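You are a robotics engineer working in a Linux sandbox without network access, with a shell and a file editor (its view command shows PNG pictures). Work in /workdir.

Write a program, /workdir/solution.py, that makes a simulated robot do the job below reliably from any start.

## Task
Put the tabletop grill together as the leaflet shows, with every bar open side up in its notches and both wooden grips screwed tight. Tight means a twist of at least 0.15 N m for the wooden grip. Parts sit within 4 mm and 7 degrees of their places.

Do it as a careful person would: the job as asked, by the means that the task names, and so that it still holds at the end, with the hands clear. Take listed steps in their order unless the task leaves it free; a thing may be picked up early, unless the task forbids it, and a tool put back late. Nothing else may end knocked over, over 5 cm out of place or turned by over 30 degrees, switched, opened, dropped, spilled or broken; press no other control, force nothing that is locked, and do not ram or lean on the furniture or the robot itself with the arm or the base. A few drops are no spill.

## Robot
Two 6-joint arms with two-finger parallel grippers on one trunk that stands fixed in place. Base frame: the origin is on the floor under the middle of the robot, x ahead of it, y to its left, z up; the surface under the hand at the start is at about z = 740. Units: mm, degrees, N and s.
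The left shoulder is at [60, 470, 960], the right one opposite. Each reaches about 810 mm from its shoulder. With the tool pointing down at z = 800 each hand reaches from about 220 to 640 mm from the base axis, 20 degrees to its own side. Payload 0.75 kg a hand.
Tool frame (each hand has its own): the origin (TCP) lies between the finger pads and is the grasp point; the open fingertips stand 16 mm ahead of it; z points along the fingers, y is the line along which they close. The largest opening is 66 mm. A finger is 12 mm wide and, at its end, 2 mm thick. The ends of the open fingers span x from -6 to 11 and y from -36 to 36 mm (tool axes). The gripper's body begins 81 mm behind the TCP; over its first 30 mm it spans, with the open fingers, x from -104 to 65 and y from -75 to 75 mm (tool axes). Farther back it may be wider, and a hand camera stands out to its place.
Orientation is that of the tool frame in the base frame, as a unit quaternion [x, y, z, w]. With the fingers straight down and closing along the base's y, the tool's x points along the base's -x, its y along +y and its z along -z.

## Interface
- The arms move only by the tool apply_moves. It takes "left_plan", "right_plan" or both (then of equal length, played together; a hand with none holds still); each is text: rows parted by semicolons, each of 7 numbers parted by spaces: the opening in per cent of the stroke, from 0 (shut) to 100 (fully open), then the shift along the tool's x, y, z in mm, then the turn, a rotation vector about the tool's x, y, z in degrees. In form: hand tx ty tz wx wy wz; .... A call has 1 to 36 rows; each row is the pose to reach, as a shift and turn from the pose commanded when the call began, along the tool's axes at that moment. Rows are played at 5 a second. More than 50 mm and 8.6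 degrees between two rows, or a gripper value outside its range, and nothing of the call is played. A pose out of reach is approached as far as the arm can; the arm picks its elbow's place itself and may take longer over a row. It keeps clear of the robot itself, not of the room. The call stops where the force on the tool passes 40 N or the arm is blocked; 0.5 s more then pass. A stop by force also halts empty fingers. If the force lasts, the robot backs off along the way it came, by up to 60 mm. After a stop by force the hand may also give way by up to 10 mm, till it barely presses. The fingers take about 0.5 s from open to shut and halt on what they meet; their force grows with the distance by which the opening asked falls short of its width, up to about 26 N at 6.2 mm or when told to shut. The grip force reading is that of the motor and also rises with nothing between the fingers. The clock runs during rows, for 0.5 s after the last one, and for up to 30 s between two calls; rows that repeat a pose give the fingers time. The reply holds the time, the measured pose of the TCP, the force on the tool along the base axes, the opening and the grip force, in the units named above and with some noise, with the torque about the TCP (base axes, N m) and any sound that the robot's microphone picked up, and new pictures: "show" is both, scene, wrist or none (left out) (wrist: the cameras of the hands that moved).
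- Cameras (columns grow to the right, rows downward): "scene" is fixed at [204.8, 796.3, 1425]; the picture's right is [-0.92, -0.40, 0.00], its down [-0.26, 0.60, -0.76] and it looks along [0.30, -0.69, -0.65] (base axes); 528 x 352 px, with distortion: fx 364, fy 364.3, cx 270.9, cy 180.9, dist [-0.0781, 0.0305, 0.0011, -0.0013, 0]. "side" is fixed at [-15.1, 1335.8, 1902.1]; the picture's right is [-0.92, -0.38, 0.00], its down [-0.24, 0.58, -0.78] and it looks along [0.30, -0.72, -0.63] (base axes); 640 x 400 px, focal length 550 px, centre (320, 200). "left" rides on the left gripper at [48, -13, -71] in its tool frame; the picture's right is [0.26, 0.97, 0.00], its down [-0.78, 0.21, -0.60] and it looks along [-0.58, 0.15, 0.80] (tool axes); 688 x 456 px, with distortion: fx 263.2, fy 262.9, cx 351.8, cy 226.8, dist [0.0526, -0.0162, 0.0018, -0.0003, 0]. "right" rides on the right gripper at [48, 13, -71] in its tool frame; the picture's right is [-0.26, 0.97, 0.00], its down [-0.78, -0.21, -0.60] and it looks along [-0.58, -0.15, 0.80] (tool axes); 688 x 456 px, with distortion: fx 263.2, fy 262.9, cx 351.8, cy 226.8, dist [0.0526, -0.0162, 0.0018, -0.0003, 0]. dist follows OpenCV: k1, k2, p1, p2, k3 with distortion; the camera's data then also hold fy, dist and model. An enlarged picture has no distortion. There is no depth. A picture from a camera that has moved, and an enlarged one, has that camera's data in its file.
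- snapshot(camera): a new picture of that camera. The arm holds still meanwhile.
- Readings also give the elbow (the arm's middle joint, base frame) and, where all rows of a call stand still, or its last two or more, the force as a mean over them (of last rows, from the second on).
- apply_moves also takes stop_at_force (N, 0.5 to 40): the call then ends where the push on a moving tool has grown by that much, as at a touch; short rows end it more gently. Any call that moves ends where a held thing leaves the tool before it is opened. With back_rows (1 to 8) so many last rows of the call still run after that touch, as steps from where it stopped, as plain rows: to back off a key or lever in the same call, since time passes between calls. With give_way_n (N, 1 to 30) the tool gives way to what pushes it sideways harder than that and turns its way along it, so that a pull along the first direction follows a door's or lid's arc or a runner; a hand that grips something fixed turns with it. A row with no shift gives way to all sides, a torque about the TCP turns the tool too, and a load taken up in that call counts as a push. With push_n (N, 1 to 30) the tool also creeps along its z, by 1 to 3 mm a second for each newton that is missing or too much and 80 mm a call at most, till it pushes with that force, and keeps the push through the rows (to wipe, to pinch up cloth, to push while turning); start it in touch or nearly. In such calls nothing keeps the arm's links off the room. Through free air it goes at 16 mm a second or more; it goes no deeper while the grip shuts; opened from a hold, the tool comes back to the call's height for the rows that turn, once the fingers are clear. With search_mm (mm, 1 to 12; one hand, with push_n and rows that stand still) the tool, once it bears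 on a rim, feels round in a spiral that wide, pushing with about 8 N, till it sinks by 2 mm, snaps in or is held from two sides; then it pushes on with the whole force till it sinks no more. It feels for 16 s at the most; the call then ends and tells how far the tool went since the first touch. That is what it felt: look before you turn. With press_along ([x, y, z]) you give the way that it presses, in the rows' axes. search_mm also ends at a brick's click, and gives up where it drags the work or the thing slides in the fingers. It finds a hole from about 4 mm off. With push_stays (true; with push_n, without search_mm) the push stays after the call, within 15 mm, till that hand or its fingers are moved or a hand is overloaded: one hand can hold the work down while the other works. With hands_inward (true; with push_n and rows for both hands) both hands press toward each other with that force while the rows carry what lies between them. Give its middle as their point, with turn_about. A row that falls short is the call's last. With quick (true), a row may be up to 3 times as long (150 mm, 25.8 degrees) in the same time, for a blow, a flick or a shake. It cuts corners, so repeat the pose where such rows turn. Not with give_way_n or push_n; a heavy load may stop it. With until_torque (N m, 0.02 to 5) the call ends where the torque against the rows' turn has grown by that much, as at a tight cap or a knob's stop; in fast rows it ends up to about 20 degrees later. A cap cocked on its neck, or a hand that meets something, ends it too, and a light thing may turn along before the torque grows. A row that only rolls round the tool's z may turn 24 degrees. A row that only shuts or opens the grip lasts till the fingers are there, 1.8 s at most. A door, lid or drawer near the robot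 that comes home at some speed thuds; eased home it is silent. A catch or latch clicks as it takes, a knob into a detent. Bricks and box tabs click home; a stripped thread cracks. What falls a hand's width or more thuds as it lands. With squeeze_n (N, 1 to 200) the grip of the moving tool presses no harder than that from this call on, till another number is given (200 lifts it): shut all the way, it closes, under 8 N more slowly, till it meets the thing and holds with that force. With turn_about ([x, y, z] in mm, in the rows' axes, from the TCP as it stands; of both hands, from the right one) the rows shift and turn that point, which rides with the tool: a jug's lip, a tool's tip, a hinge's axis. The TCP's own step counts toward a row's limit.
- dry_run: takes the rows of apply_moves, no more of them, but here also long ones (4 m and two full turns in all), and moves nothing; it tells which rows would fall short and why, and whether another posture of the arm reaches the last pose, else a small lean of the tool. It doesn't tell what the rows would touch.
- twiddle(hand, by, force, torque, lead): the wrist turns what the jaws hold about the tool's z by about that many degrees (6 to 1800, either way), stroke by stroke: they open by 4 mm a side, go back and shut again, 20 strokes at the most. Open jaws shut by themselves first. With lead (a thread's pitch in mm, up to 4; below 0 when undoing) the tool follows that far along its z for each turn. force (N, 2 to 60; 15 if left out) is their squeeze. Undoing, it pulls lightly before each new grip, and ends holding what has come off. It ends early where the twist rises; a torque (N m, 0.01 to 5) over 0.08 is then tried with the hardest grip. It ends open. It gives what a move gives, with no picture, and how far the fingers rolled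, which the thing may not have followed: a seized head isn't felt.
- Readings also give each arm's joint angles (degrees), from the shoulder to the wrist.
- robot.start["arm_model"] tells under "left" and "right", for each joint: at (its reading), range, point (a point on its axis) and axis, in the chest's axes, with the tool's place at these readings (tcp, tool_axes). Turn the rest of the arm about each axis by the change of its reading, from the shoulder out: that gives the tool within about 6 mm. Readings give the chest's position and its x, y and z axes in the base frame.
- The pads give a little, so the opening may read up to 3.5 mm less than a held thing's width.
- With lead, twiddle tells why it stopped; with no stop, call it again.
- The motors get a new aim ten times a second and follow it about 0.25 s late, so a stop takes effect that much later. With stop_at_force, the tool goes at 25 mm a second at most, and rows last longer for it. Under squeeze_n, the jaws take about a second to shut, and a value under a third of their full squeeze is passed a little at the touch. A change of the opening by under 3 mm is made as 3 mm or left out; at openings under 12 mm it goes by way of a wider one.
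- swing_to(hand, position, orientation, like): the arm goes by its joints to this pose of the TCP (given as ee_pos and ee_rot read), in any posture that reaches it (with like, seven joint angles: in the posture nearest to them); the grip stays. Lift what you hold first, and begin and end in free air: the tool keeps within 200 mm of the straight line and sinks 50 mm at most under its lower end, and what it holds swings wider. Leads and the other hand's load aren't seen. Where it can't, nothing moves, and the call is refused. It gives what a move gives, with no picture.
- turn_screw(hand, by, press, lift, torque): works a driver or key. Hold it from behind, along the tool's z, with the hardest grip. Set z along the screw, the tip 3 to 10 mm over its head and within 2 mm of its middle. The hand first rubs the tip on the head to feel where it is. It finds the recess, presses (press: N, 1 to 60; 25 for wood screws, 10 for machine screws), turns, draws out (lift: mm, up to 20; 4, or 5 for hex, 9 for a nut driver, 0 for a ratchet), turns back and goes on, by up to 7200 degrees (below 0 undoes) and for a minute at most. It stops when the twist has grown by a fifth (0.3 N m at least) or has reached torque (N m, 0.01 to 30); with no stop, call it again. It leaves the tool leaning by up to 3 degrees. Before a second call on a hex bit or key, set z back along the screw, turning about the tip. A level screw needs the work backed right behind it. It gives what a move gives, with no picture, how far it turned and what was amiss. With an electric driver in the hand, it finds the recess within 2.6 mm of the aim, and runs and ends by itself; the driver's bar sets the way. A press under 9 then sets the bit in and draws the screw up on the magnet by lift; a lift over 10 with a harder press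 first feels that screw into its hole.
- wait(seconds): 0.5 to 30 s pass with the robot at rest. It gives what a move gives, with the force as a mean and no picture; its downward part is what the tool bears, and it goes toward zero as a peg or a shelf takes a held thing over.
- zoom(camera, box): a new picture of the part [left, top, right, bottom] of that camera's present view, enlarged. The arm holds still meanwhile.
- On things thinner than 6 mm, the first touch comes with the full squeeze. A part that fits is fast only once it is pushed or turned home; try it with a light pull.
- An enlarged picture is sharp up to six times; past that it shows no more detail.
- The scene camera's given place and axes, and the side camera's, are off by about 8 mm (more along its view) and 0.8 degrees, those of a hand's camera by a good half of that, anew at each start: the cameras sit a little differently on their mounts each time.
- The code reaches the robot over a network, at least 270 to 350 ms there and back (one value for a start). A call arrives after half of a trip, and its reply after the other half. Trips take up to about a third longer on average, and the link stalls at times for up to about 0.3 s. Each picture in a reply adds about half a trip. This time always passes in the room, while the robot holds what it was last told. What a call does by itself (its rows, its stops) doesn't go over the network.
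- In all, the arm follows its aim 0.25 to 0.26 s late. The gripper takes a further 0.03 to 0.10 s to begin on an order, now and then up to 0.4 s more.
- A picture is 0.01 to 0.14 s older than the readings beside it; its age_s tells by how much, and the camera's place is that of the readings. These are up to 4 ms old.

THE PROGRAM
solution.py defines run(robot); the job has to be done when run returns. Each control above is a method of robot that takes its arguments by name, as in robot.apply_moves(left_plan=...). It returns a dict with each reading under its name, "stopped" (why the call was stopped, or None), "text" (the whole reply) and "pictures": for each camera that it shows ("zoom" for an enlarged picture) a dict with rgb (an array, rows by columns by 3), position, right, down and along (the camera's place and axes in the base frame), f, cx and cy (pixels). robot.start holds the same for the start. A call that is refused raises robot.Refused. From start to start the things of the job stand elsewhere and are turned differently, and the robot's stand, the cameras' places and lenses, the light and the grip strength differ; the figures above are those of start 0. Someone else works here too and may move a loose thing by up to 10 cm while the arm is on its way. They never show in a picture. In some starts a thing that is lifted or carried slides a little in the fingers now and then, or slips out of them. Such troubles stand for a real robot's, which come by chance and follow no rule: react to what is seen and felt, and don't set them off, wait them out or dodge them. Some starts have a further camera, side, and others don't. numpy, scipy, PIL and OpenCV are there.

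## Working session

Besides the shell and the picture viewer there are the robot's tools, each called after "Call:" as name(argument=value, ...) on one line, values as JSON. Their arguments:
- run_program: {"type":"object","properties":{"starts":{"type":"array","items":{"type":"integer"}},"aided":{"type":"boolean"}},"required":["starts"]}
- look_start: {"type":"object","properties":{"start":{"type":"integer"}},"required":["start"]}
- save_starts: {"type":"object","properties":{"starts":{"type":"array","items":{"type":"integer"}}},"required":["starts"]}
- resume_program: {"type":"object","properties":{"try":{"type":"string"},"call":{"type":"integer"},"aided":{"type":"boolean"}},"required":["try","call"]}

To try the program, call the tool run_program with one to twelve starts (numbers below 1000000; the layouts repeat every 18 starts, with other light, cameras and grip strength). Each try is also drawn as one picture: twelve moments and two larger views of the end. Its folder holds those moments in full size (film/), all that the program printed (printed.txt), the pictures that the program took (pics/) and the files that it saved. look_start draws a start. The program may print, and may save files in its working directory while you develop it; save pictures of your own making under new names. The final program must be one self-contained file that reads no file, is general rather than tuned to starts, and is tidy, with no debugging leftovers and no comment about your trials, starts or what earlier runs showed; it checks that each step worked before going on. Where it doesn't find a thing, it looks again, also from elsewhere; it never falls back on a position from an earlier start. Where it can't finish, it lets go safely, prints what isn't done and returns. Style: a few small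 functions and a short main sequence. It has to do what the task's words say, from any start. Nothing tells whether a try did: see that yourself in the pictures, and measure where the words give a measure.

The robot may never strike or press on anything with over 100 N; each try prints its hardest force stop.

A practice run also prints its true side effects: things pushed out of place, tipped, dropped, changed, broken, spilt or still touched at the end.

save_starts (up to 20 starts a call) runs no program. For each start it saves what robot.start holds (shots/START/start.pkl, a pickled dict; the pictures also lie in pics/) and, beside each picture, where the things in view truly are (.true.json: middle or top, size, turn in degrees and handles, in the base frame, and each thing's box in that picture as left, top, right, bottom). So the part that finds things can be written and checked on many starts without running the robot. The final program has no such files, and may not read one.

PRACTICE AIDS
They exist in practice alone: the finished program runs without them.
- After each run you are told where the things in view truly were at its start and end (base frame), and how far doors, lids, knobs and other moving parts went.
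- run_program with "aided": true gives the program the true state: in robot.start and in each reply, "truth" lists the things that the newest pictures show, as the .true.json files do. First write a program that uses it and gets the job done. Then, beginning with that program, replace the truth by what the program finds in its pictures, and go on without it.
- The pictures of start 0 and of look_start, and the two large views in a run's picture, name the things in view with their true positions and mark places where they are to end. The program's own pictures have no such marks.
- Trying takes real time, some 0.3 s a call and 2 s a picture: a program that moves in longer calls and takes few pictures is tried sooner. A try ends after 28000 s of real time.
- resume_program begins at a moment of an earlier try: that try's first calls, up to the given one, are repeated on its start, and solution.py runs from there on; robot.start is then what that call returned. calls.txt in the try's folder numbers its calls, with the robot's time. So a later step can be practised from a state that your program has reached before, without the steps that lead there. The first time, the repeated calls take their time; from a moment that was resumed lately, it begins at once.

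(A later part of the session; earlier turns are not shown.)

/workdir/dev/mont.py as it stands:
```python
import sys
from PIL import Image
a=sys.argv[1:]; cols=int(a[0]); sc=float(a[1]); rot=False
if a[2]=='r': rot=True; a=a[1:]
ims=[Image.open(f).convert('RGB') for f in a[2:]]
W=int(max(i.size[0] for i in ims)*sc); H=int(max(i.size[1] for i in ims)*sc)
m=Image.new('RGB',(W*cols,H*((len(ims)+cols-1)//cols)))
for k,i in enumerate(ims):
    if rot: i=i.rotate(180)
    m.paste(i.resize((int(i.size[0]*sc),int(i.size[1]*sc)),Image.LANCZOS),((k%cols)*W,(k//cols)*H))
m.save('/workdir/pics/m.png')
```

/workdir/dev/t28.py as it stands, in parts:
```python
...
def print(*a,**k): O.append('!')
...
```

Call:
run_program(starts=[256,257,258,259,260,261,262,263,264,265,266,267])

```text
start 256: the program ran to its end; ended at 1898 s after 966 calls; force stops 0; side effects: none; picture: runs/052_start256/film.png
truly, at the start (base frame, mm): grill firebox middle [412.0, 11.0, 787.0], turned -24.0 degrees; grill bar middle [446.0, 430.0, 761.0], turned -119.0 degrees; grill bar middle [432.0, 404.0, 761.0], turned -119.0 degrees; grill bar middle [417.0, 377.0, 761.0], turned -119.0 degrees; grill bar middle [403.0, 351.0, 761.0], turned -119.0 degrees; grill bar middle [388.0, 325.0, 761.0], turned -119.0 degrees; grill bar middle [374.0, 298.0, 761.0], turned -119.0 degrees; grill bar middle [360.0, 272.0, 761.0], turned -119.0 degrees; notched bearer middle [400.0, -201.0, 766.0], turned 0.0 degrees; notched bearer middle [400.0, -239.0, 766.0], turned 0.0 degrees; grease gutter middle [400.0, -281.0, 756.0], turned 0.0 degrees; coal pan middle [346.0, -403.0, 767.0], turned 98.0 degrees; grease cup middle [439.0, -341.0, 765.0], turned 19.0 degrees; wooden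 grip middle [544.0, -323.0, 762.0], turned -116.0 degrees; wooden grip middle [525.0, -380.0, 773.0], turned -90.0 degrees; grill parts board middle [400.0, -295.0, 750.0], turned -90.0 degrees
truly, at the end (base frame, mm): grill firebox middle [385.0, 27.0, 787.0], turned -54.0 degrees; grill bar middle [346.0, 111.0, 845.0], turned -54.0 degrees; grill bar middle [364.0, 86.0, 845.0], turned 126.0 degrees; grill bar middle [382.0, 62.0, 845.0], turned 126.0 degrees; grill bar middle [399.0, 38.0, 845.0], turned -54.0 degrees; grill bar middle [417.0, 14.0, 845.0], turned 126.0 degrees; grill bar middle [434.0, -11.0, 845.0], turned -54.0 degrees; grill bar middle [453.0, -34.0, 845.0], turned -54.0 degrees; notched bearer middle [440.0, 67.0, 830.0], turned -54.0 degrees; notched bearer middle [359.0, 9.0, 830.0], turned -54.0 degrees; grease gutter middle [329.0, -14.0, 826.0], turned -54.0 degrees; coal pan middle [400.0, 39.0, 808.0], turned -54.0 degrees; grease cup middle [322.0, -18.0, 776.0], turned 33.0 degrees; wooden grip middle [484.0, -109.0, 784.0], turned 102.0 degrees; wooden grip middle [287.0, 163.0, 784.0], turned -112.0 degrees; grill bar board middle [404.0, 354.0, 751.0], turned -119.0 degrees
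A step failed: the wooden grip has moved
The grill is put together.

start 257: the program ran to its end; ended at 1510 s after 778 calls; force stops 0; side effects: none; picture: runs/052_start257/film.png
truly, at the start (base frame, mm): grill firebox middle [405.0, 139.0, 787.0], turned -91.0 degrees; grill bar middle [465.0, 566.0, 761.0], turned -96.0 degrees; grill bar middle [462.0, 536.0, 761.0], turned -96.0 degrees; grill bar middle [459.0, 506.0, 761.0], turned -96.0 degrees; grill bar middle [455.0, 477.0, 761.0], turned -96.0 degrees; grill bar middle [452.0, 447.0, 761.0], turned -96.0 degrees; grill bar middle [449.0, 417.0, 761.0], turned -96.0 degrees; grill bar middle [446.0, 387.0, 761.0], turned -96.0 degrees; notched bearer middle [407.0, -106.0, 766.0], turned -1.0 degrees; notched bearer middle [406.0, -144.0, 766.0], turned -1.0 degrees; grease gutter middle [406.0, -186.0, 756.0], turned -1.0 degrees; coal pan middle [300.0, -304.0, 767.0], turned 36.0 degrees; grease cup middle [461.0, -295.0, 765.0], turned 4.0 degrees; wooden grip middle [530.0, -236.0, 773.0], turned -91.0 degrees; wooden grip middle [530.0, -286.0, 773.0], turned -91.0 degrees; grill parts board middle [406.0, -200.0, 750.0], turned -91.0 degrees
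truly, at the end (base frame, mm): grill firebox middle [321.0, 147.0, 787.0], turned -88.0 degrees; grill bar middle [340.0, 117.0, 845.0], turned -88.0 degrees; grill bar middle [338.0, 207.0, 845.0], turned -88.0 degrees; grill bar middle [336.0, 237.0, 845.0], turned -88.0 degrees; grill bar middle [341.0, 87.0, 845.0], turned -88.0 degrees; grill bar middle [343.0, 57.0, 845.0], turned -88.0 degrees; grill bar middle [339.0, 147.0, 845.0], turned -88.0 degrees; grill bar middle [338.0, 177.0, 845.0], turned -88.0 degrees; notched bearer middle [389.0, 149.0, 830.0], turned 92.0 degrees; notched bearer middle [289.0, 145.0, 830.0], turned 92.0 degrees; grease gutter middle [251.0, 145.0, 826.0], turned -88.0 degrees; coal pan middle [338.0, 149.0, 808.0], turned -88.0 degrees; grease cup middle [243.0, 144.0, 776.0], turned 71.0 degrees; wooden grip middle [327.0, -21.0, 784.0], turned -23.0 degrees; wooden grip middle [316.0, 315.0, 784.0], turned -15.0 degrees; grill bar board middle [456.0, 477.0, 751.0], turned -96.0 degrees
The grill is put together.

start 258: the program ran to its end; ended at 1870 s after 963 calls; force stops 0; side effects: none; picture: runs/052_start258/film.png
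truly, at the start (base frame, mm): grill firebox middle [428.0, -60.0, 787.0], turned 6.0 degrees; grill bar middle [328.0, 393.0, 761.0], turned -93.0 degrees; grill bar middle [326.0, 363.0, 761.0], turned -93.0 degrees; grill bar middle [325.0, 333.0, 761.0], turned -93.0 degrees; grill bar middle [323.0, 303.0, 761.0], turned -93.0 degrees; grill bar middle [322.0, 273.0, 761.0], turned -93.0 degrees; grill bar middle [320.0, 243.0, 761.0], turned -93.0 degrees; grill bar middle [318.0, 213.0, 761.0], turned -93.0 degrees; notched bearer middle [410.0, -258.0, 766.0], turned -2.0 degrees; notched bearer middle [409.0, -296.0, 766.0], turned -2.0 degrees; grease gutter middle [408.0, -338.0, 756.0], turned -2.0 degrees; coal pan middle [345.0, -414.0, 767.0], turned -2.0 degrees; grease cup middle [473.0, -414.0, 765.0], turned -92.0 degrees; wooden grip middle [531.0, -391.0, 773.0], turned -92.0 degrees; wooden grip middle [529.0, -441.0, 773.0], turned -92.0 degrees; grill bar board middle [323.0, 303.0, 751.0], turned -93.0 degrees
truly, at the end (base frame, mm): grill firebox middle [401.0, -22.0, 787.0], turned -48.0 degrees; grill bar middle [414.0, -10.0, 846.0], turned 132.0 degrees; grill bar middle [435.0, -32.0, 846.0], turned 132.0 degrees; grill bar middle [394.0, 12.0, 846.0], turned -48.0 degrees; grill bar middle [354.0, 56.0, 846.0], turned 132.0 degrees; grill bar middle [374.0, 34.0, 846.0], turned 132.0 degrees; grill bar middle [474.0, -77.0, 846.0], turned 132.0 degrees; grill bar middle [454.0, -55.0, 846.0], turned 132.0 degrees; notched bearer middle [451.0, 23.0, 830.0], turned 132.0 degrees; notched bearer middle [377.0, -44.0, 831.0], turned 132.0 degrees; grease gutter middle [350.0, -70.0, 826.0], turned -48.0 degrees; coal pan middle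 [415.0, -10.0, 808.0], turned -48.0 degrees; grease cup middle [343.0, -74.0, 776.0], turned -62.0 degrees; wooden grip middle [288.0, 102.0, 784.0], turned -84.0 degrees; wooden grip middle [514.0, -147.0, 784.0], turned -122.0 degrees; grill parts board middle [407.0, -354.0, 750.0], turned -92.0 degrees
The grill is put together.

start 259: the program ran to its end; ended at 1906 s after 984 calls; force stops 0; side effects: none; picture: runs/052_start259/film.png
truly, at the start (base frame, mm): grill firebox middle [424.0, 80.0, 787.0], turned 175.0 degrees; grill bar middle [338.0, 504.0, 761.0], turned -81.0 degrees; grill bar middle [342.0, 474.0, 761.0], turned -81.0 degrees; grill bar middle [347.0, 444.0, 761.0], turned -81.0 degrees; grill bar middle [351.0, 415.0, 761.0], turned -81.0 degrees; grill bar middle [356.0, 385.0, 761.0], turned -81.0 degrees; grill bar middle [360.0, 355.0, 761.0], turned -81.0 degrees; grill bar middle [365.0, 326.0, 761.0], turned -81.0 degrees; notched bearer middle [400.0, -151.0, 766.0], turned 0.0 degrees; notched bearer middle [400.0, -189.0, 766.0], turned 0.0 degrees; grease gutter middle [400.0, -231.0, 756.0], turned 0.0 degrees; coal pan middle [315.0, -328.0, 767.0], turned -6.0 degrees; grease cup middle [468.0, -305.0, 765.0], turned -90.0 degrees; wooden grip middle [525.0, -280.0, 773.0], turned -90.0 degrees; wooden grip middle [513.0, -353.0, 762.0], turned -159.0 degrees; grill parts board middle [400.0, -245.0, 750.0], turned -90.0 degrees
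truly, at the end (base frame, mm): grill firebox middle [411.0, 125.0, 787.0], turned -147.0 degrees; grill bar middle [422.0, 110.0, 845.0], turned -147.0 degrees; grill bar middle [447.0, 126.0, 845.0], turned -147.0 degrees; grill bar middle [396.0, 94.0, 845.0], turned -147.0 degrees; grill bar middle [472.0, 142.0, 845.0], turned -147.0 degrees; grill bar middle [370.0, 79.0, 845.0], turned -147.0 degrees; grill bar middle [346.0, 62.0, 845.0], turned -147.0 degrees; grill bar middle [497.0, 159.0, 845.0], turned -147.0 degrees; notched bearer middle [394.0, 153.0, 830.0], turned 33.0 degrees; notched bearer middle [448.0, 69.0, 830.0], turned -147.0 degrees; grease gutter middle [372.0, 186.0, 826.0], turned 33.0 degrees; coal pan middle [420.0, 112.0, 808.0], turned -148.0 degrees; grease cup middle [370.0, 191.0, 776.0], turned -14.0 degrees; wooden grip middle [552.0, 216.0, 784.0], turned 33.0 degrees; wooden grip middle [269.0, 35.0, 784.0], turned -73.0 degrees; grill bar board middle [351.0, 417.0, 751.0], turned -81.0 degrees
A step failed: the bar has slid along
The grill is put together.

start 260: the program ran to its end; ended at 1542 s after 756 calls; force stops 0; side effects: none; picture: runs/052_start260/film.png
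truly, at the start (base frame, mm): grill firebox middle [515.0, 81.0, 787.0], turned -92.0 degrees; grill bar middle [438.0, 518.0, 761.0], turned -98.0 degrees; grill bar middle [434.0, 488.0, 761.0], turned -98.0 degrees; grill bar middle [430.0, 458.0, 761.0], turned -98.0 degrees; grill bar middle [426.0, 428.0, 761.0], turned -98.0 degrees; grill bar middle [422.0, 399.0, 761.0], turned -98.0 degrees; grill bar middle [418.0, 369.0, 761.0], turned -98.0 degrees; grill bar middle [414.0, 339.0, 761.0], turned -98.0 degrees; notched bearer middle [450.0, -151.0, 766.0], turned 0.0 degrees; notched bearer middle [450.0, -189.0, 766.0], turned 0.0 degrees; grease gutter middle [450.0, -231.0, 756.0], turned 0.0 degrees; coal pan middle [378.0, -321.0, 767.0], turned -165.0 degrees; grease cup middle [518.0, -305.0, 765.0], turned -90.0 degrees; wooden grip middle [575.0, -280.0, 773.0], turned -90.0 degrees; wooden grip middle [566.0, -354.0, 762.0], turned -161.0 degrees; grill parts board middle [450.0, -245.0, 750.0], turned -90.0 degrees
truly, at the end (base frame, mm): grill firebox middle [419.0, 76.0, 787.0], turned -90.0 degrees; grill bar middle [437.0, 16.0, 845.0], turned 90.0 degrees; grill bar middle [436.0, -14.0, 845.0], turned 90.0 degrees; grill bar middle [436.0, 166.0, 845.0], turned -90.0 degrees; grill bar middle [437.0, 136.0, 845.0], turned -90.0 degrees; grill bar middle [437.0, 106.0, 845.0], turned -90.0 degrees; grill bar middle [437.0, 76.0, 845.0], turned -90.0 degrees; grill bar middle [438.0, 46.0, 845.0], turned -90.0 degrees; notched bearer middle [486.0, 76.0, 830.0], turned 90.0 degrees; notched bearer middle [386.0, 76.0, 830.0], turned 90.0 degrees; grease gutter middle [348.0, 76.0, 826.0], turned -90.0 degrees; coal pan middle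 [437.0, 77.0, 808.0], turned 90.0 degrees; grease cup middle [340.0, 77.0, 776.0], turned -9.0 degrees; wooden grip middle [418.0, 244.0, 784.0], turned -163.0 degrees; wooden grip middle [419.0, -92.0, 784.0], turned -7.0 degrees; grill bar board middle [426.0, 426.0, 751.0], turned -98.0 degrees
The grill is put together.

start 261: the program ran to its end; ended at 1679 s after 779 calls; force stops 0; side effects: none; picture: runs/052_start261/film.png
truly, at the start (base frame, mm): grill firebox middle [415.0, -10.0, 787.0], turned -90.0 degrees; grill bar middle [499.0, 453.0, 746.0], turned -78.0 degrees; grill bar middle [455.0, 375.0, 761.0], turned -87.0 degrees; grill bar middle [456.0, 345.0, 761.0], turned -87.0 degrees; grill bar middle [458.0, 315.0, 761.0], turned -87.0 degrees; grill bar middle [460.0, 285.0, 761.0], turned -87.0 degrees; grill bar middle [462.0, 255.0, 761.0], turned -87.0 degrees; grill bar middle [464.0, 225.0, 761.0], turned -87.0 degrees; notched bearer middle [395.0, -257.0, 766.0], turned -2.0 degrees; notched bearer middle [394.0, -295.0, 766.0], turned -2.0 degrees; grease gutter middle [392.0, -337.0, 756.0], turned -2.0 degrees; coal pan middle [330.0, -413.0, 767.0], turned -2.0 degrees; grease cup middle [458.0, -413.0, 765.0], turned -92.0 degrees; wooden grip middle [516.0, -390.0, 773.0], turned -92.0 degrees; wooden grip middle [514.0, -440.0, 773.0], turned -92.0 degrees; grill parts board middle [392.0, -351.0, 750.0], turned -92.0 degrees
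truly, at the end (base frame, mm): grill firebox middle [415.0, -10.0, 787.0], turned -90.0 degrees; grill bar middle [433.0, 80.0, 846.0], turned 91.0 degrees; grill bar middle [434.0, -100.0, 846.0], turned 91.0 degrees; grill bar middle [434.0, -40.0, 846.0], turned -89.0 degrees; grill bar middle [433.0, 50.0, 846.0], turned -89.0 degrees; grill bar middle [434.0, 20.0, 846.0], turned -89.0 degrees; grill bar middle [434.0, -10.0, 846.0], turned -89.0 degrees; grill bar middle [433.0, -70.0, 846.0], turned 91.0 degrees; notched bearer middle [483.0, -10.0, 830.0], turned 90.0 degrees; notched bearer middle [383.0, -11.0, 830.0], turned 90.0 degrees; grease gutter middle [344.0, -9.0, 826.0], turned -90.0 degrees; coal pan middle [431.0, -11.0, 808.0], turned -90.0 degrees; grease cup middle [337.0, -9.0, 776.0], turned 89.0 degrees; wooden grip middle [415.0, -178.0, 784.0], turned 0.0 degrees; wooden grip middle [415.0, 158.0, 784.0], turned -93.0 degrees; grill parts board middle [391.0, -351.0, 750.0], turned -92.0 degrees
The grill is put together.

start 262: the program ran to its end; ended at 1905 s after 959 calls; force stops 0; side effects: none; picture: runs/052_start262/film.png
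truly, at the start (base frame, mm): grill firebox middle [557.0, 84.0, 787.0], turned -91.0 degrees; grill bar middle [606.0, 511.0, 761.0], turned -96.0 degrees; grill bar middle [603.0, 481.0, 761.0], turned -96.0 degrees; grill bar middle [600.0, 451.0, 761.0], turned -96.0 degrees; grill bar middle [596.0, 421.0, 761.0], turned -96.0 degrees; grill bar middle [593.0, 392.0, 761.0], turned -96.0 degrees; grill bar middle [590.0, 362.0, 761.0], turned -96.0 degrees; grill bar middle [586.0, 332.0, 761.0], turned -96.0 degrees; notched bearer middle [543.0, -160.0, 766.0], turned 3.0 degrees; notched bearer middle [546.0, -198.0, 766.0], turned 3.0 degrees; grease gutter middle [548.0, -240.0, 756.0], turned 3.0 degrees; coal pan middle [493.0, -321.0, 767.0], turned 3.0 degrees; grease cup middle [620.0, -310.0, 765.0], turned -87.0 degrees; wooden grip middle [676.0, -281.0, 773.0], turned -87.0 degrees; wooden grip middle [674.0, -348.0, 762.0], turned 135.0 degrees
truly, at the end (base frame, mm): grill firebox middle [438.0, 72.0, 787.0], turned -94.0 degrees; grill bar middle [462.0, 161.0, 845.0], turned 86.0 degrees; grill bar middle [458.0, 101.0, 845.0], turned -94.0 degrees; grill bar middle [460.0, 131.0, 845.0], turned -94.0 degrees; grill bar middle [455.0, 41.0, 845.0], turned -94.0 degrees; grill bar middle [457.0, 71.0, 845.0], turned -94.0 degrees; grill bar middle [452.0, 12.0, 845.0], turned -94.0 degrees; grill bar middle [449.0, -18.0, 845.0], turned -94.0 degrees; notched bearer middle [505.0, 68.0, 830.0], turned 86.0 degrees; notched bearer middle [406.0, 75.0, 830.0], turned 86.0 degrees; grease gutter middle [368.0, 78.0, 826.0], turned 86.0 degrees; coal pan middle [455.0, 72.0, 808.0], turned 86.0 degrees; grease cup middle [359.0, 78.0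, 776.0], turned -143.0 degrees; wooden grip middle [450.0, 240.0, 784.0], turned -162.0 degrees; wooden grip middle [426.0, -95.0, 784.0], turned -45.0 degrees
A step failed: no wooden grip could be taken to its place
A step failed: stopped in row 22 (right hand): the held thing left the tool; the commanded pose is now the measured one
A step failed: no coal pan could be taken to its place
A step failed: the grease cup is not to be seen
The grill is put together.

start 263: the program ran to its end; ended at 1382 s after 664 calls; force stops 0; side effects: none; picture: runs/052_start263/film.png
truly, at the start (base frame, mm): grill firebox middle [397.0, 30.0, 787.0], turned -90.0 degrees; grill bar middle [323.0, 467.0, 761.0], turned -79.0 degrees; grill bar middle [329.0, 437.0, 761.0], turned -79.0 degrees; grill bar middle [335.0, 408.0, 761.0], turned -79.0 degrees; grill bar middle [340.0, 378.0, 761.0], turned -79.0 degrees; grill bar middle [346.0, 349.0, 761.0], turned -79.0 degrees; grill bar middle [352.0, 320.0, 761.0], turned -79.0 degrees; grill bar middle [358.0, 290.0, 761.0], turned -79.0 degrees; notched bearer middle [408.0, -204.0, 766.0], turned -2.0 degrees; notched bearer middle [407.0, -242.0, 766.0], turned -2.0 degrees; grease gutter middle [405.0, -284.0, 756.0], turned -2.0 degrees; coal pan middle [342.0, -360.0, 767.0], turned -2.0 degrees; grease cup middle [470.0, -361.0, 765.0], turned -92.0 degrees; wooden grip middle [528.0, -338.0, 773.0], turned -92.0 degrees; wooden grip middle [526.0, -388.0, 773.0], turned -92.0 degrees; grill parts board middle [405.0, -298.0, 750.0], turned -92.0 degrees
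truly, at the end (base frame, mm): grill firebox middle [396.0, 30.0, 787.0], turned -90.0 degrees; grill bar middle [415.0, -60.0, 845.0], turned 90.0 degrees; grill bar middle [414.0, 30.0, 845.0], turned 90.0 degrees; grill bar middle [415.0, 0.0, 845.0], turned 90.0 degrees; grill bar middle [414.0, -30.0, 845.0], turned 90.0 degrees; grill bar middle [416.0, 120.0, 845.0], turned -90.0 degrees; grill bar middle [414.0, 90.0, 845.0], turned -90.0 degrees; grill bar middle [414.0, 60.0, 845.0], turned -90.0 degrees; notched bearer middle [464.0, 30.0, 830.0], turned 90.0 degrees; notched bearer middle [364.0, 30.0, 830.0], turned 90.0 degrees; grease gutter middle [326.0, 30.0, 826.0], turned -90.0 degrees; coal pan middle [415.0, 32.0, 808.0], turned -90.0 degrees; grease cup middle [318.0, 31.0, 776.0], turned -105.0 degrees; wooden grip middle [396.0, -138.0, 784.0], turned -15.0 degrees; wooden grip middle [397.0, 198.0, 784.0], turned -117.0 degrees; grill bar board middle [341.0, 377.0, 751.0], turned -79.0 degrees
A step failed: stopped in row 7 (right hand): the held thing left the tool; the commanded pose is now the measured one
The grill is put together.

start 264: the program ran to its end; ended at 1865 s after 954 calls; force stops 0; side effects: none; picture: runs/052_start264/film.png
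truly, at the start (base frame, mm): grill firebox middle [425.0, -5.0, 787.0], turned 179.0 degrees; grill bar middle [457.0, 513.0, 761.0], turned -116.0 degrees; grill bar middle [444.0, 486.0, 761.0], turned -116.0 degrees; grill bar middle [431.0, 459.0, 761.0], turned -116.0 degrees; grill bar middle [418.0, 432.0, 761.0], turned -116.0 degrees; grill bar middle [405.0, 405.0, 761.0], turned -116.0 degrees; grill bar middle [392.0, 378.0, 761.0], turned -116.0 degrees; grill bar middle [378.0, 351.0, 761.0], turned -116.0 degrees; notched bearer middle [400.0, -151.0, 766.0], turned 0.0 degrees; notched bearer middle [400.0, -189.0, 766.0], turned 0.0 degrees; grease gutter middle [400.0, -231.0, 756.0], turned 0.0 degrees; coal pan middle [340.0, -309.0, 767.0], turned 0.0 degrees; grease cup middle [468.0, -305.0, 765.0], turned -90.0 degrees; wooden grip middle [525.0, -280.0, 773.0], turned -90.0 degrees; wooden grip middle [525.0, -330.0, 773.0], turned -90.0 degrees; grill parts board middle [400.0, -245.0, 750.0], turned -90.0 degrees
truly, at the end (base frame, mm): grill firebox middle [416.0, 114.0, 787.0], turned -150.0 degrees; grill bar middle [400.0, 84.0, 845.0], turned -150.0 degrees; grill bar middle [426.0, 99.0, 845.0], turned -150.0 degrees; grill bar middle [348.0, 54.0, 845.0], turned -150.0 degrees; grill bar middle [374.0, 69.0, 845.0], turned -150.0 degrees; grill bar middle [452.0, 113.0, 845.0], turned -150.0 degrees; grill bar middle [479.0, 128.0, 845.0], turned -150.0 degrees; grill bar middle [505.0, 143.0, 845.0], turned -150.0 degrees; notched bearer middle [401.0, 143.0, 830.0], turned 30.0 degrees; notched bearer middle [451.0, 56.0, 830.0], turned -150.0 degrees; grease gutter middle [381.0, 176.0, 826.0], turned 30.0 degrees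; coal pan middle [424.0, 98.0, 808.0], turned -150.0 degrees; grease cup middle [378.0, 182.0, 776.0], turned -52.0 degrees; wooden grip middle [271.0, 31.0, 784.0], turned -50.0 degrees; wooden grip middle [562.0, 197.0, 784.0], turned 24.0 degrees; grill bar board middle [419.0, 433.0, 751.0], turned -116.0 degrees
A step failed: the fingers shut to 6.3 mm on the grease cup
A step failed: stopped in row 5 (left hand): the held thing left the tool; the commanded pose is now the measured one
A step failed: stopped in row 7 (left hand): the held thing left the tool; the commanded pose is now the measured one
A step failed: the wooden grip does not go in
The grill is put together.

start 265: the program ran to its end; ended at 1876 s after 945 calls; force stops 0; side effects: none; picture: runs/052_start265/film.png
truly, at the start (base frame, mm): grill firebox middle [405.0, -68.0, 787.0], turned -88.0 degrees; grill bar middle [341.0, 355.0, 761.0], turned -83.0 degrees; grill bar middle [345.0, 326.0, 761.0], turned -83.0 degrees; grill bar middle [349.0, 296.0, 761.0], turned -83.0 degrees; grill bar middle [352.0, 266.0, 761.0], turned -83.0 degrees; grill bar middle [356.0, 236.0, 761.0], turned -83.0 degrees; grill bar middle [360.0, 207.0, 761.0], turned -83.0 degrees; grill bar middle [364.0, 177.0, 761.0], turned -83.0 degrees; notched bearer middle [371.0, -306.0, 766.0], turned 3.0 degrees; notched bearer middle [372.0, -344.0, 766.0], turned 3.0 degrees; grease gutter middle [374.0, -386.0, 756.0], turned 3.0 degrees; coal pan middle [318.0, -466.0, 767.0], turned 3.0 degrees; grease cup middle [446.0, -457.0, 765.0], turned -87.0 degrees; wooden grip middle [517.0, -408.0, 762.0], turned 139.0 degrees; wooden grip middle [504.0, -479.0, 773.0], turned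 -87.0 degrees; grill parts board middle [375.0, -400.0, 750.0], turned -87.0 degrees
truly, at the end (base frame, mm): grill firebox middle [405.0, -67.0, 787.0], turned -88.0 degrees; grill bar middle [423.0, -38.0, 845.0], turned 92.0 degrees; grill bar middle [422.0, -68.0, 845.0], turned -88.0 degrees; grill bar middle [423.0, -98.0, 845.0], turned 92.0 degrees; grill bar middle [424.0, -128.0, 845.0], turned 92.0 degrees; grill bar middle [425.0, -158.0, 845.0], turned -88.0 degrees; grill bar middle [420.0, 22.0, 845.0], turned 92.0 degrees; grill bar middle [421.0, -8.0, 845.0], turned -88.0 degrees; notched bearer middle [473.0, -66.0, 830.0], turned 92.0 degrees; notched bearer middle [373.0, -70.0, 830.0], turned 92.0 degrees; grease gutter middle [335.0, -69.0, 826.0], turned -88.0 degrees; coal pan middle [423.0, -67.0, 808.0], turned 92.0 degrees; grease cup middle [326.0, -70.0, 776.0], turned 89.0 degrees; wooden grip middle [411.0, -235.0, 784.0], turned -15.0 degrees; wooden grip middle [399.0, 100.0, 784.0], turned -93.0 degrees; grill parts board middle [375.0, -401.0, 750.0], turned -87.0 degrees
A step failed: the bar has slid along
The grill is put together.

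start 266: the program ran to its end; ended at 1992 s after 1033 calls; force stops 0; side effects: none; picture: runs/052_start266/film.png
truly, at the start (base frame, mm): grill firebox middle [465.0, -132.0, 787.0], turned -178.0 degrees; grill bar middle [436.0, 325.0, 761.0], turned -113.0 degrees; grill bar middle [424.0, 297.0, 761.0], turned -113.0 degrees; grill bar middle [412.0, 270.0, 761.0], turned -113.0 degrees; grill bar middle [401.0, 242.0, 761.0], turned -113.0 degrees; grill bar middle [389.0, 215.0, 761.0], turned -113.0 degrees; grill bar middle [377.0, 187.0, 761.0], turned -113.0 degrees; grill bar middle [365.0, 159.0, 761.0], turned -113.0 degrees; notched bearer middle [473.0, -294.0, 766.0], turned -4.0 degrees; notched bearer middle [470.0, -332.0, 766.0], turned -4.0 degrees; grease gutter middle [467.0, -374.0, 756.0], turned -4.0 degrees; coal pan middle [402.0, -448.0, 767.0], turned -4.0 degrees; grease cup middle [522.0, -432.0, 765.0], turned 153.0 degrees; wooden grip middle [589.0, -432.0, 773.0], turned -94.0 degrees; wooden grip middle [513.0, -492.0, 762.0], turned -97.0 degrees; grill bar board middle [401.0, 242.0, 751.0], turned -113.0 degrees
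truly, at the end (base frame, mm): grill firebox middle [409.0, -66.0, 787.0], turned 141.0 degrees; grill bar middle [423.0, -97.0, 845.0], turned 142.0 degrees; grill bar middle [446.0, -116.0, 845.0], turned -38.0 degrees; grill bar middle [469.0, -135.0, 845.0], turned 142.0 degrees; grill bar middle [375.0, -60.0, 845.0], turned -38.0 degrees; grill bar middle [352.0, -41.0, 845.0], turned -38.0 degrees; grill bar middle [328.0, -23.0, 845.0], turned 142.0 degrees; grill bar middle [399.0, -79.0, 845.0], turned 142.0 degrees; notched bearer middle [367.0, -118.0, 830.0], turned -38.0 degrees; notched bearer middle [429.0, -40.0, 830.0], turned 142.0 degrees; grease gutter middle [454.0, -10.0, 826.0], turned 142.0 degrees; coal pan middle [399.0, -78.0, 808.0], turned -38.0 degrees; grease cup middle [458.0, -4.0, 776.0], turned -61.0 degrees; wooden grip middle [540.0, -170.0, 784.0], turned -128.0 degrees; wooden grip middle [277.0, 39.0, 784.0], turned 29.0 degrees; grill parts board middle [466.0, -390.0, 750.0], turned -94.0 degrees
The grill is put together.

start 267: the program ran to its end; ended at 1549 s after 738 calls; force stops 0; side effects: none; picture: runs/052_start267/film.png
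truly, at the start (base frame, mm): grill firebox middle [465.0, -10.0, 787.0], turned -90.0 degrees; grill bar middle [555.0, 444.0, 752.0], turned 91.0 degrees; grill bar middle [458.0, 397.0, 761.0], turned -99.0 degrees; grill bar middle [453.0, 367.0, 761.0], turned -99.0 degrees; grill bar middle [448.0, 337.0, 761.0], turned -99.0 degrees; grill bar middle [444.0, 308.0, 761.0], turned -99.0 degrees; grill bar middle [439.0, 278.0, 761.0], turned -99.0 degrees; grill bar middle [435.0, 249.0, 761.0], turned -99.0 degrees; notched bearer middle [443.0, -257.0, 766.0], turned 3.0 degrees; notched bearer middle [445.0, -295.0, 766.0], turned 3.0 degrees; grease gutter middle [447.0, -337.0, 756.0], turned 3.0 degrees; coal pan middle [360.0, -444.0, 767.0], turned 177.0 degrees; grease cup middle [518.0, -408.0, 765.0], turned -87.0 degrees; wooden grip middle [574.0, -380.0, 773.0], turned -87.0 degrees; wooden grip middle [576.0, -475.0, 756.0], turned 172.0 degrees; grill parts board middle [447.0, -351.0, 750.0], turned -87.0 degrees
truly, at the end (base frame, mm): grill firebox middle [421.0, -1.0, 787.0], turned -104.0 degrees; grill bar middle [432.0, -35.0, 845.0], turned 76.0 degrees; grill bar middle [417.0, -93.0, 845.0], turned 76.0 degrees; grill bar middle [454.0, 52.0, 845.0], turned -104.0 degrees; grill bar middle [447.0, 23.0, 845.0], turned 76.0 degrees; grill bar middle [461.0, 81.0, 845.0], turned -104.0 degrees; grill bar middle [439.0, -6.0, 845.0], turned -104.0 degrees; grill bar middle [424.0, -64.0, 845.0], turned 76.0 degrees; notched bearer middle [487.0, -18.0, 830.0], turned 76.0 degrees; notched bearer middle [389.0, 7.0, 830.0], turned 76.0 degrees; grease gutter middle [353.0, 17.0, 826.0], turned -104.0 degrees; coal pan middle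 [440.0, -4.0, 808.0], turned 76.0 degrees; grease cup middle [346.0, 19.0, 776.0], turned -106.0 degrees; wooden grip middle [462.0, 162.0, 784.0], turned -94.0 degrees; wooden grip middle [380.0, -164.0, 784.0], turned 22.0 degrees; grill bar board middle [448.0, 337.0, 751.0], turned -99.0 degrees
The grill is put together.
```

```bash
cd /workdir && cat > dev/check52.py <<'E'
import numpy as np
# start: box(x,y,yaw), bars, bearers, gutter, pan, cup, grips
D={
256:((385,27,-54),[(346,111,845),(364,86,845),(382,62,845),(399,38,845),(417,14,845),(434,-11,845),(453,-34,845)],[(440,67,830),(359,9,830)],[(329,-14,826)],[(400,39,808)],[(322,-18,776)],[(484,-109,784),(287,163,784)]),
257:((321,147,-88),[(340,117,845),(338,207,845),(336,237,845),(341,87,845),(343,57,845),(339,147,845),(338,177,845)],[(389,149,830),(289,145,830)],[(251,145,826)],[(338,149,808)],[(243,144,776)],[(327,-21,784),(316,315,784)]),
258:((401,-22,-48),[(414,-10,846),(435,-32,846),(394,12,846),(354,56,846),(374,34,846),(474,-77,846),(454,-55,846)],[(451,23,830),(377,-44,831)],[(350,-70,826)],[(415,-10,808)],[(343,-74,776)],[(288,102,784),(514,-147,784)]),
259:((411,125,-147),[(422,110,845),(447,126,845),(396,94,845),(472,142,845),(370,79,845),(346,62,845),(497,159,845)],[(394,153,830),(448,69,830)],[(372,186,826)],[(420,112,808)],[(370,191,776)],[(552,216,784),(269,35,784)]),
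260:((419,76,-90),[(437,16,845),(436,-14,845),(436,166,845),(437,136,845),(437,106,845),(437,76,845),(438,46,845)],[(486,76,830),(386,76,830)],[(348,76,826)],[(437,77,808)],[(340,77,776)],[(418,244,784),(419,-92,784)]),
261:((415,-10,-90),[(433,80,846),(434,-100,846),(434,-40,846),(433,50,846),(434,20,846),(434,-10,846),(433,-70,846)],[(483,-10,830),(383,-11,830)],[(344,-9,826)],[(431,-11,808)],[(337,-9,776)],[(415,-178,784),(415,158,784)]),
262:((438,72,-94),[(462,161,845),(458,101,845),(460,131,845),(455,41,845),(457,71,845),(452,12,845),(449,-18,845)],[(505,68,830),(406,75,830)],[(368,78,826)],[(455,72,808)],[(359,78,776)],[(450,240,784),(426,-95,784)]),
263:((396,30,-90),[(415,-60,845),(414,30,845),(415,0,845),(414,-30,845),(416,120,845),(414,90,845),(414,60,845)],[(464,30,830),(364,30,830)],[(326,30,826)],[(415,32,808)],[(318,31,776)],[(396,-138,784),(397,198,784)]),
264:((416,114,-150),[(400,84,845),(426,99,845),(348,54,845),(374,69,845),(452,113,845),(479,128,845),(505,143,845)],[(401,143,830),(451,56,830)],[(381,176,826)],[(424,98,808)],[(378,182,776)],[(271,31,784),(562,197,784)]),
265:((405,-67,-88),[(423,-38,845),(422,-68,845),(423,-98,845),(424,-128,845),(425,-158,845),(420,22,845),(421,-8,845)],[(473,-66,830),(373,-70,830)],[(335,-69,826)],[(423,-67,808)],[(326,-70,776)],[(411,-235,784),(399,100,784)]),
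266:((409,-66,141),[(423,-97,845),(446,-116,845),(469,-135,845),(375,-60,845),(352,-41,845),(328,-23,845),(399,-79,845)],[(367,-118,830),(429,-40,830)],[(454,-10,826)],[(399,-78,808)],[(458,-4,776)],[(540,-170,784),(277,39,784)]),
267:((421,-1,-104),[(432,-35,845),(417,-93,845),(454,52,845),(447,23,845),(461,81,845),(439,-6,845),(424,-64,845)],[(487,-18,830),(389,7,830)],[(353,17,826)],[(440,-4,808)],[(346,19,776)],[(462,162,784),(380,-164,784)])}
S=[[(x,17.5,845.4) for x in range(-90,91,30)],[(0,67.5,830.3),(0,-32.5,830.3)],[(0,-70,826)],[(0,17.5,808)],[(0,-78.5,776)],[(168,0,784),(-168,0,784)]]
for s,(b,*P) in D.items():
    g=np.subtract(*P[-1])[:2]; a=np.arctan2(g[1],g[0])
    if np.cos(a-np.radians(b[2]))<0: a+=np.pi
    R=np.array([[np.cos(a),-np.sin(a),0],[np.sin(a),np.cos(a),0],[0,0,1]])
    print(s,[round(float(max(min(np.linalg.norm(R@q+(b[0],b[1],0)-p) for p in ps) for q in np.array(qs,float))),1) for ps,qs in zip(P,S)])
E
echo "worst gap, mm: bars, bearers, gutter, pan, cup, grips"; python3 dev/check52.py; python3 dev/mont.py 4 0.6 $(for s in $(seq 256 267); do ls runs/052_start$s/pics/*_zoom.png | sort -t/ -k4 -n | tail -1; done); cmp solution.py runs/052_start267/solution.py && echo "solution.py is the file that was run"
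```

```text
worst gap, mm: bars, bearers, gutter, pan, cup, grips
256 [2.0, 1.2, 0.7, 1.9, 1.2, 0.5]
257 [1.7, 1.1, 0.3, 1.5, 0.6, 0.5]
258 [1.2, 0.7, 1.3, 1.1, 0.8, 0.6]
259 [1.6, 1.1, 2.4, 1.8, 1.3, 0.7]
260 [1.5, 0.6, 1.0, 1.1, 1.3, 0.5]
261 [1.6, 1.2, 1.4, 1.8, 1.1, 0.0]
262 [1.7, 0.9, 1.0, 1.3, 0.8, 0.6]
263 [2.3, 0.6, 0.2, 2.5, 0.9, 0.5]
264 [2.3, 1.7, 1.2, 1.0, 0.9, 1.0]
265 [2.3, 1.9, 0.5, 0.8, 0.6, 0.9]
266 [2.0, 0.9, 1.9, 1.9, 0.6, 0.7]
267 [1.9, 0.8, 0.9, 2.4, 1.4, 0.1]
solution.py is the file that was run
```

View /workdir/pics/m.png

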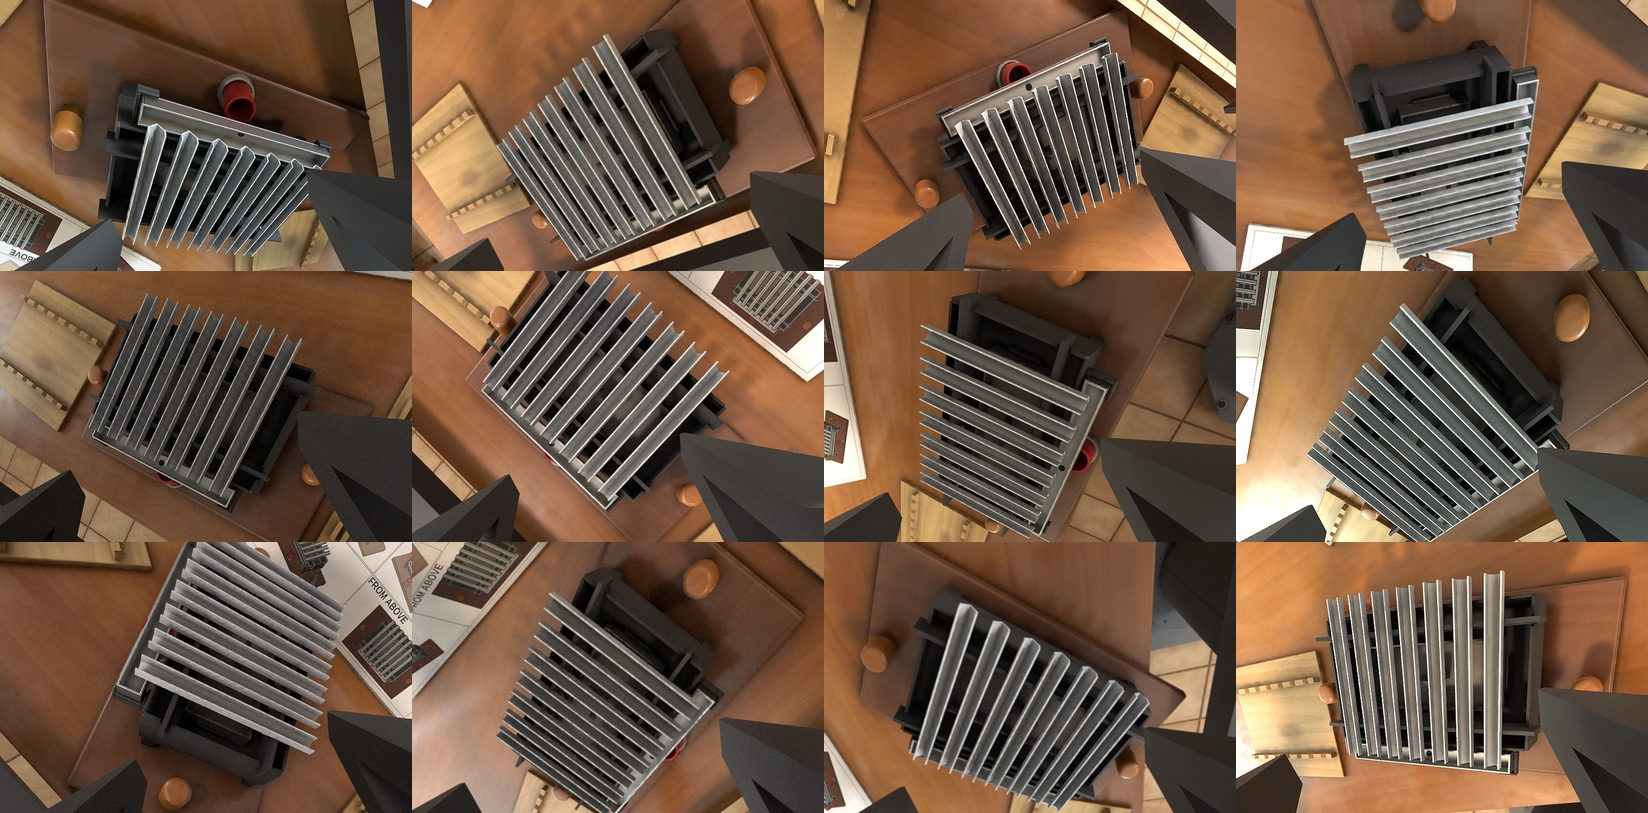

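View /workdir/runs/052_start262/film.png

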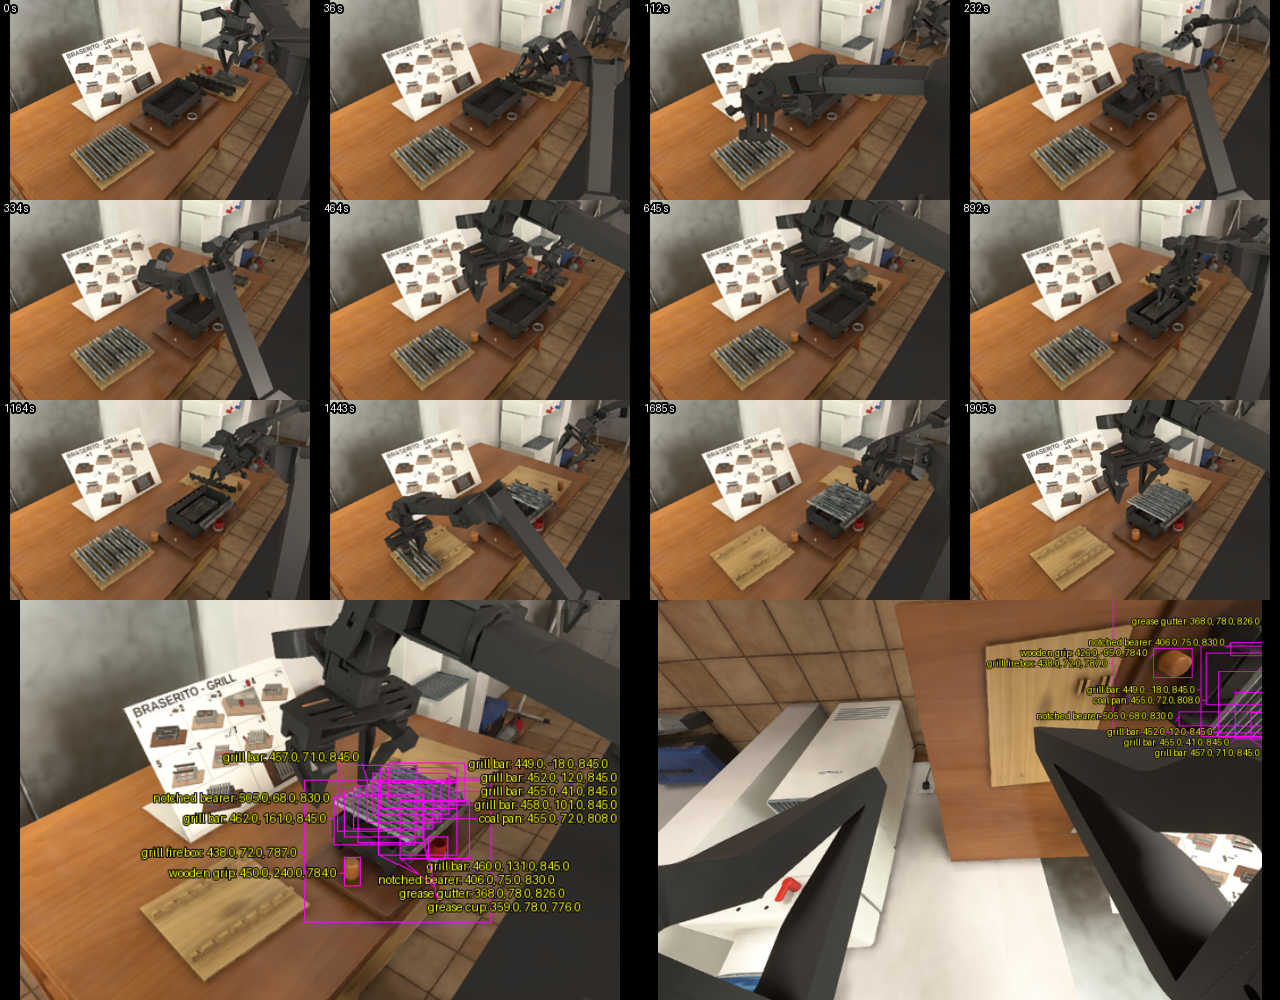

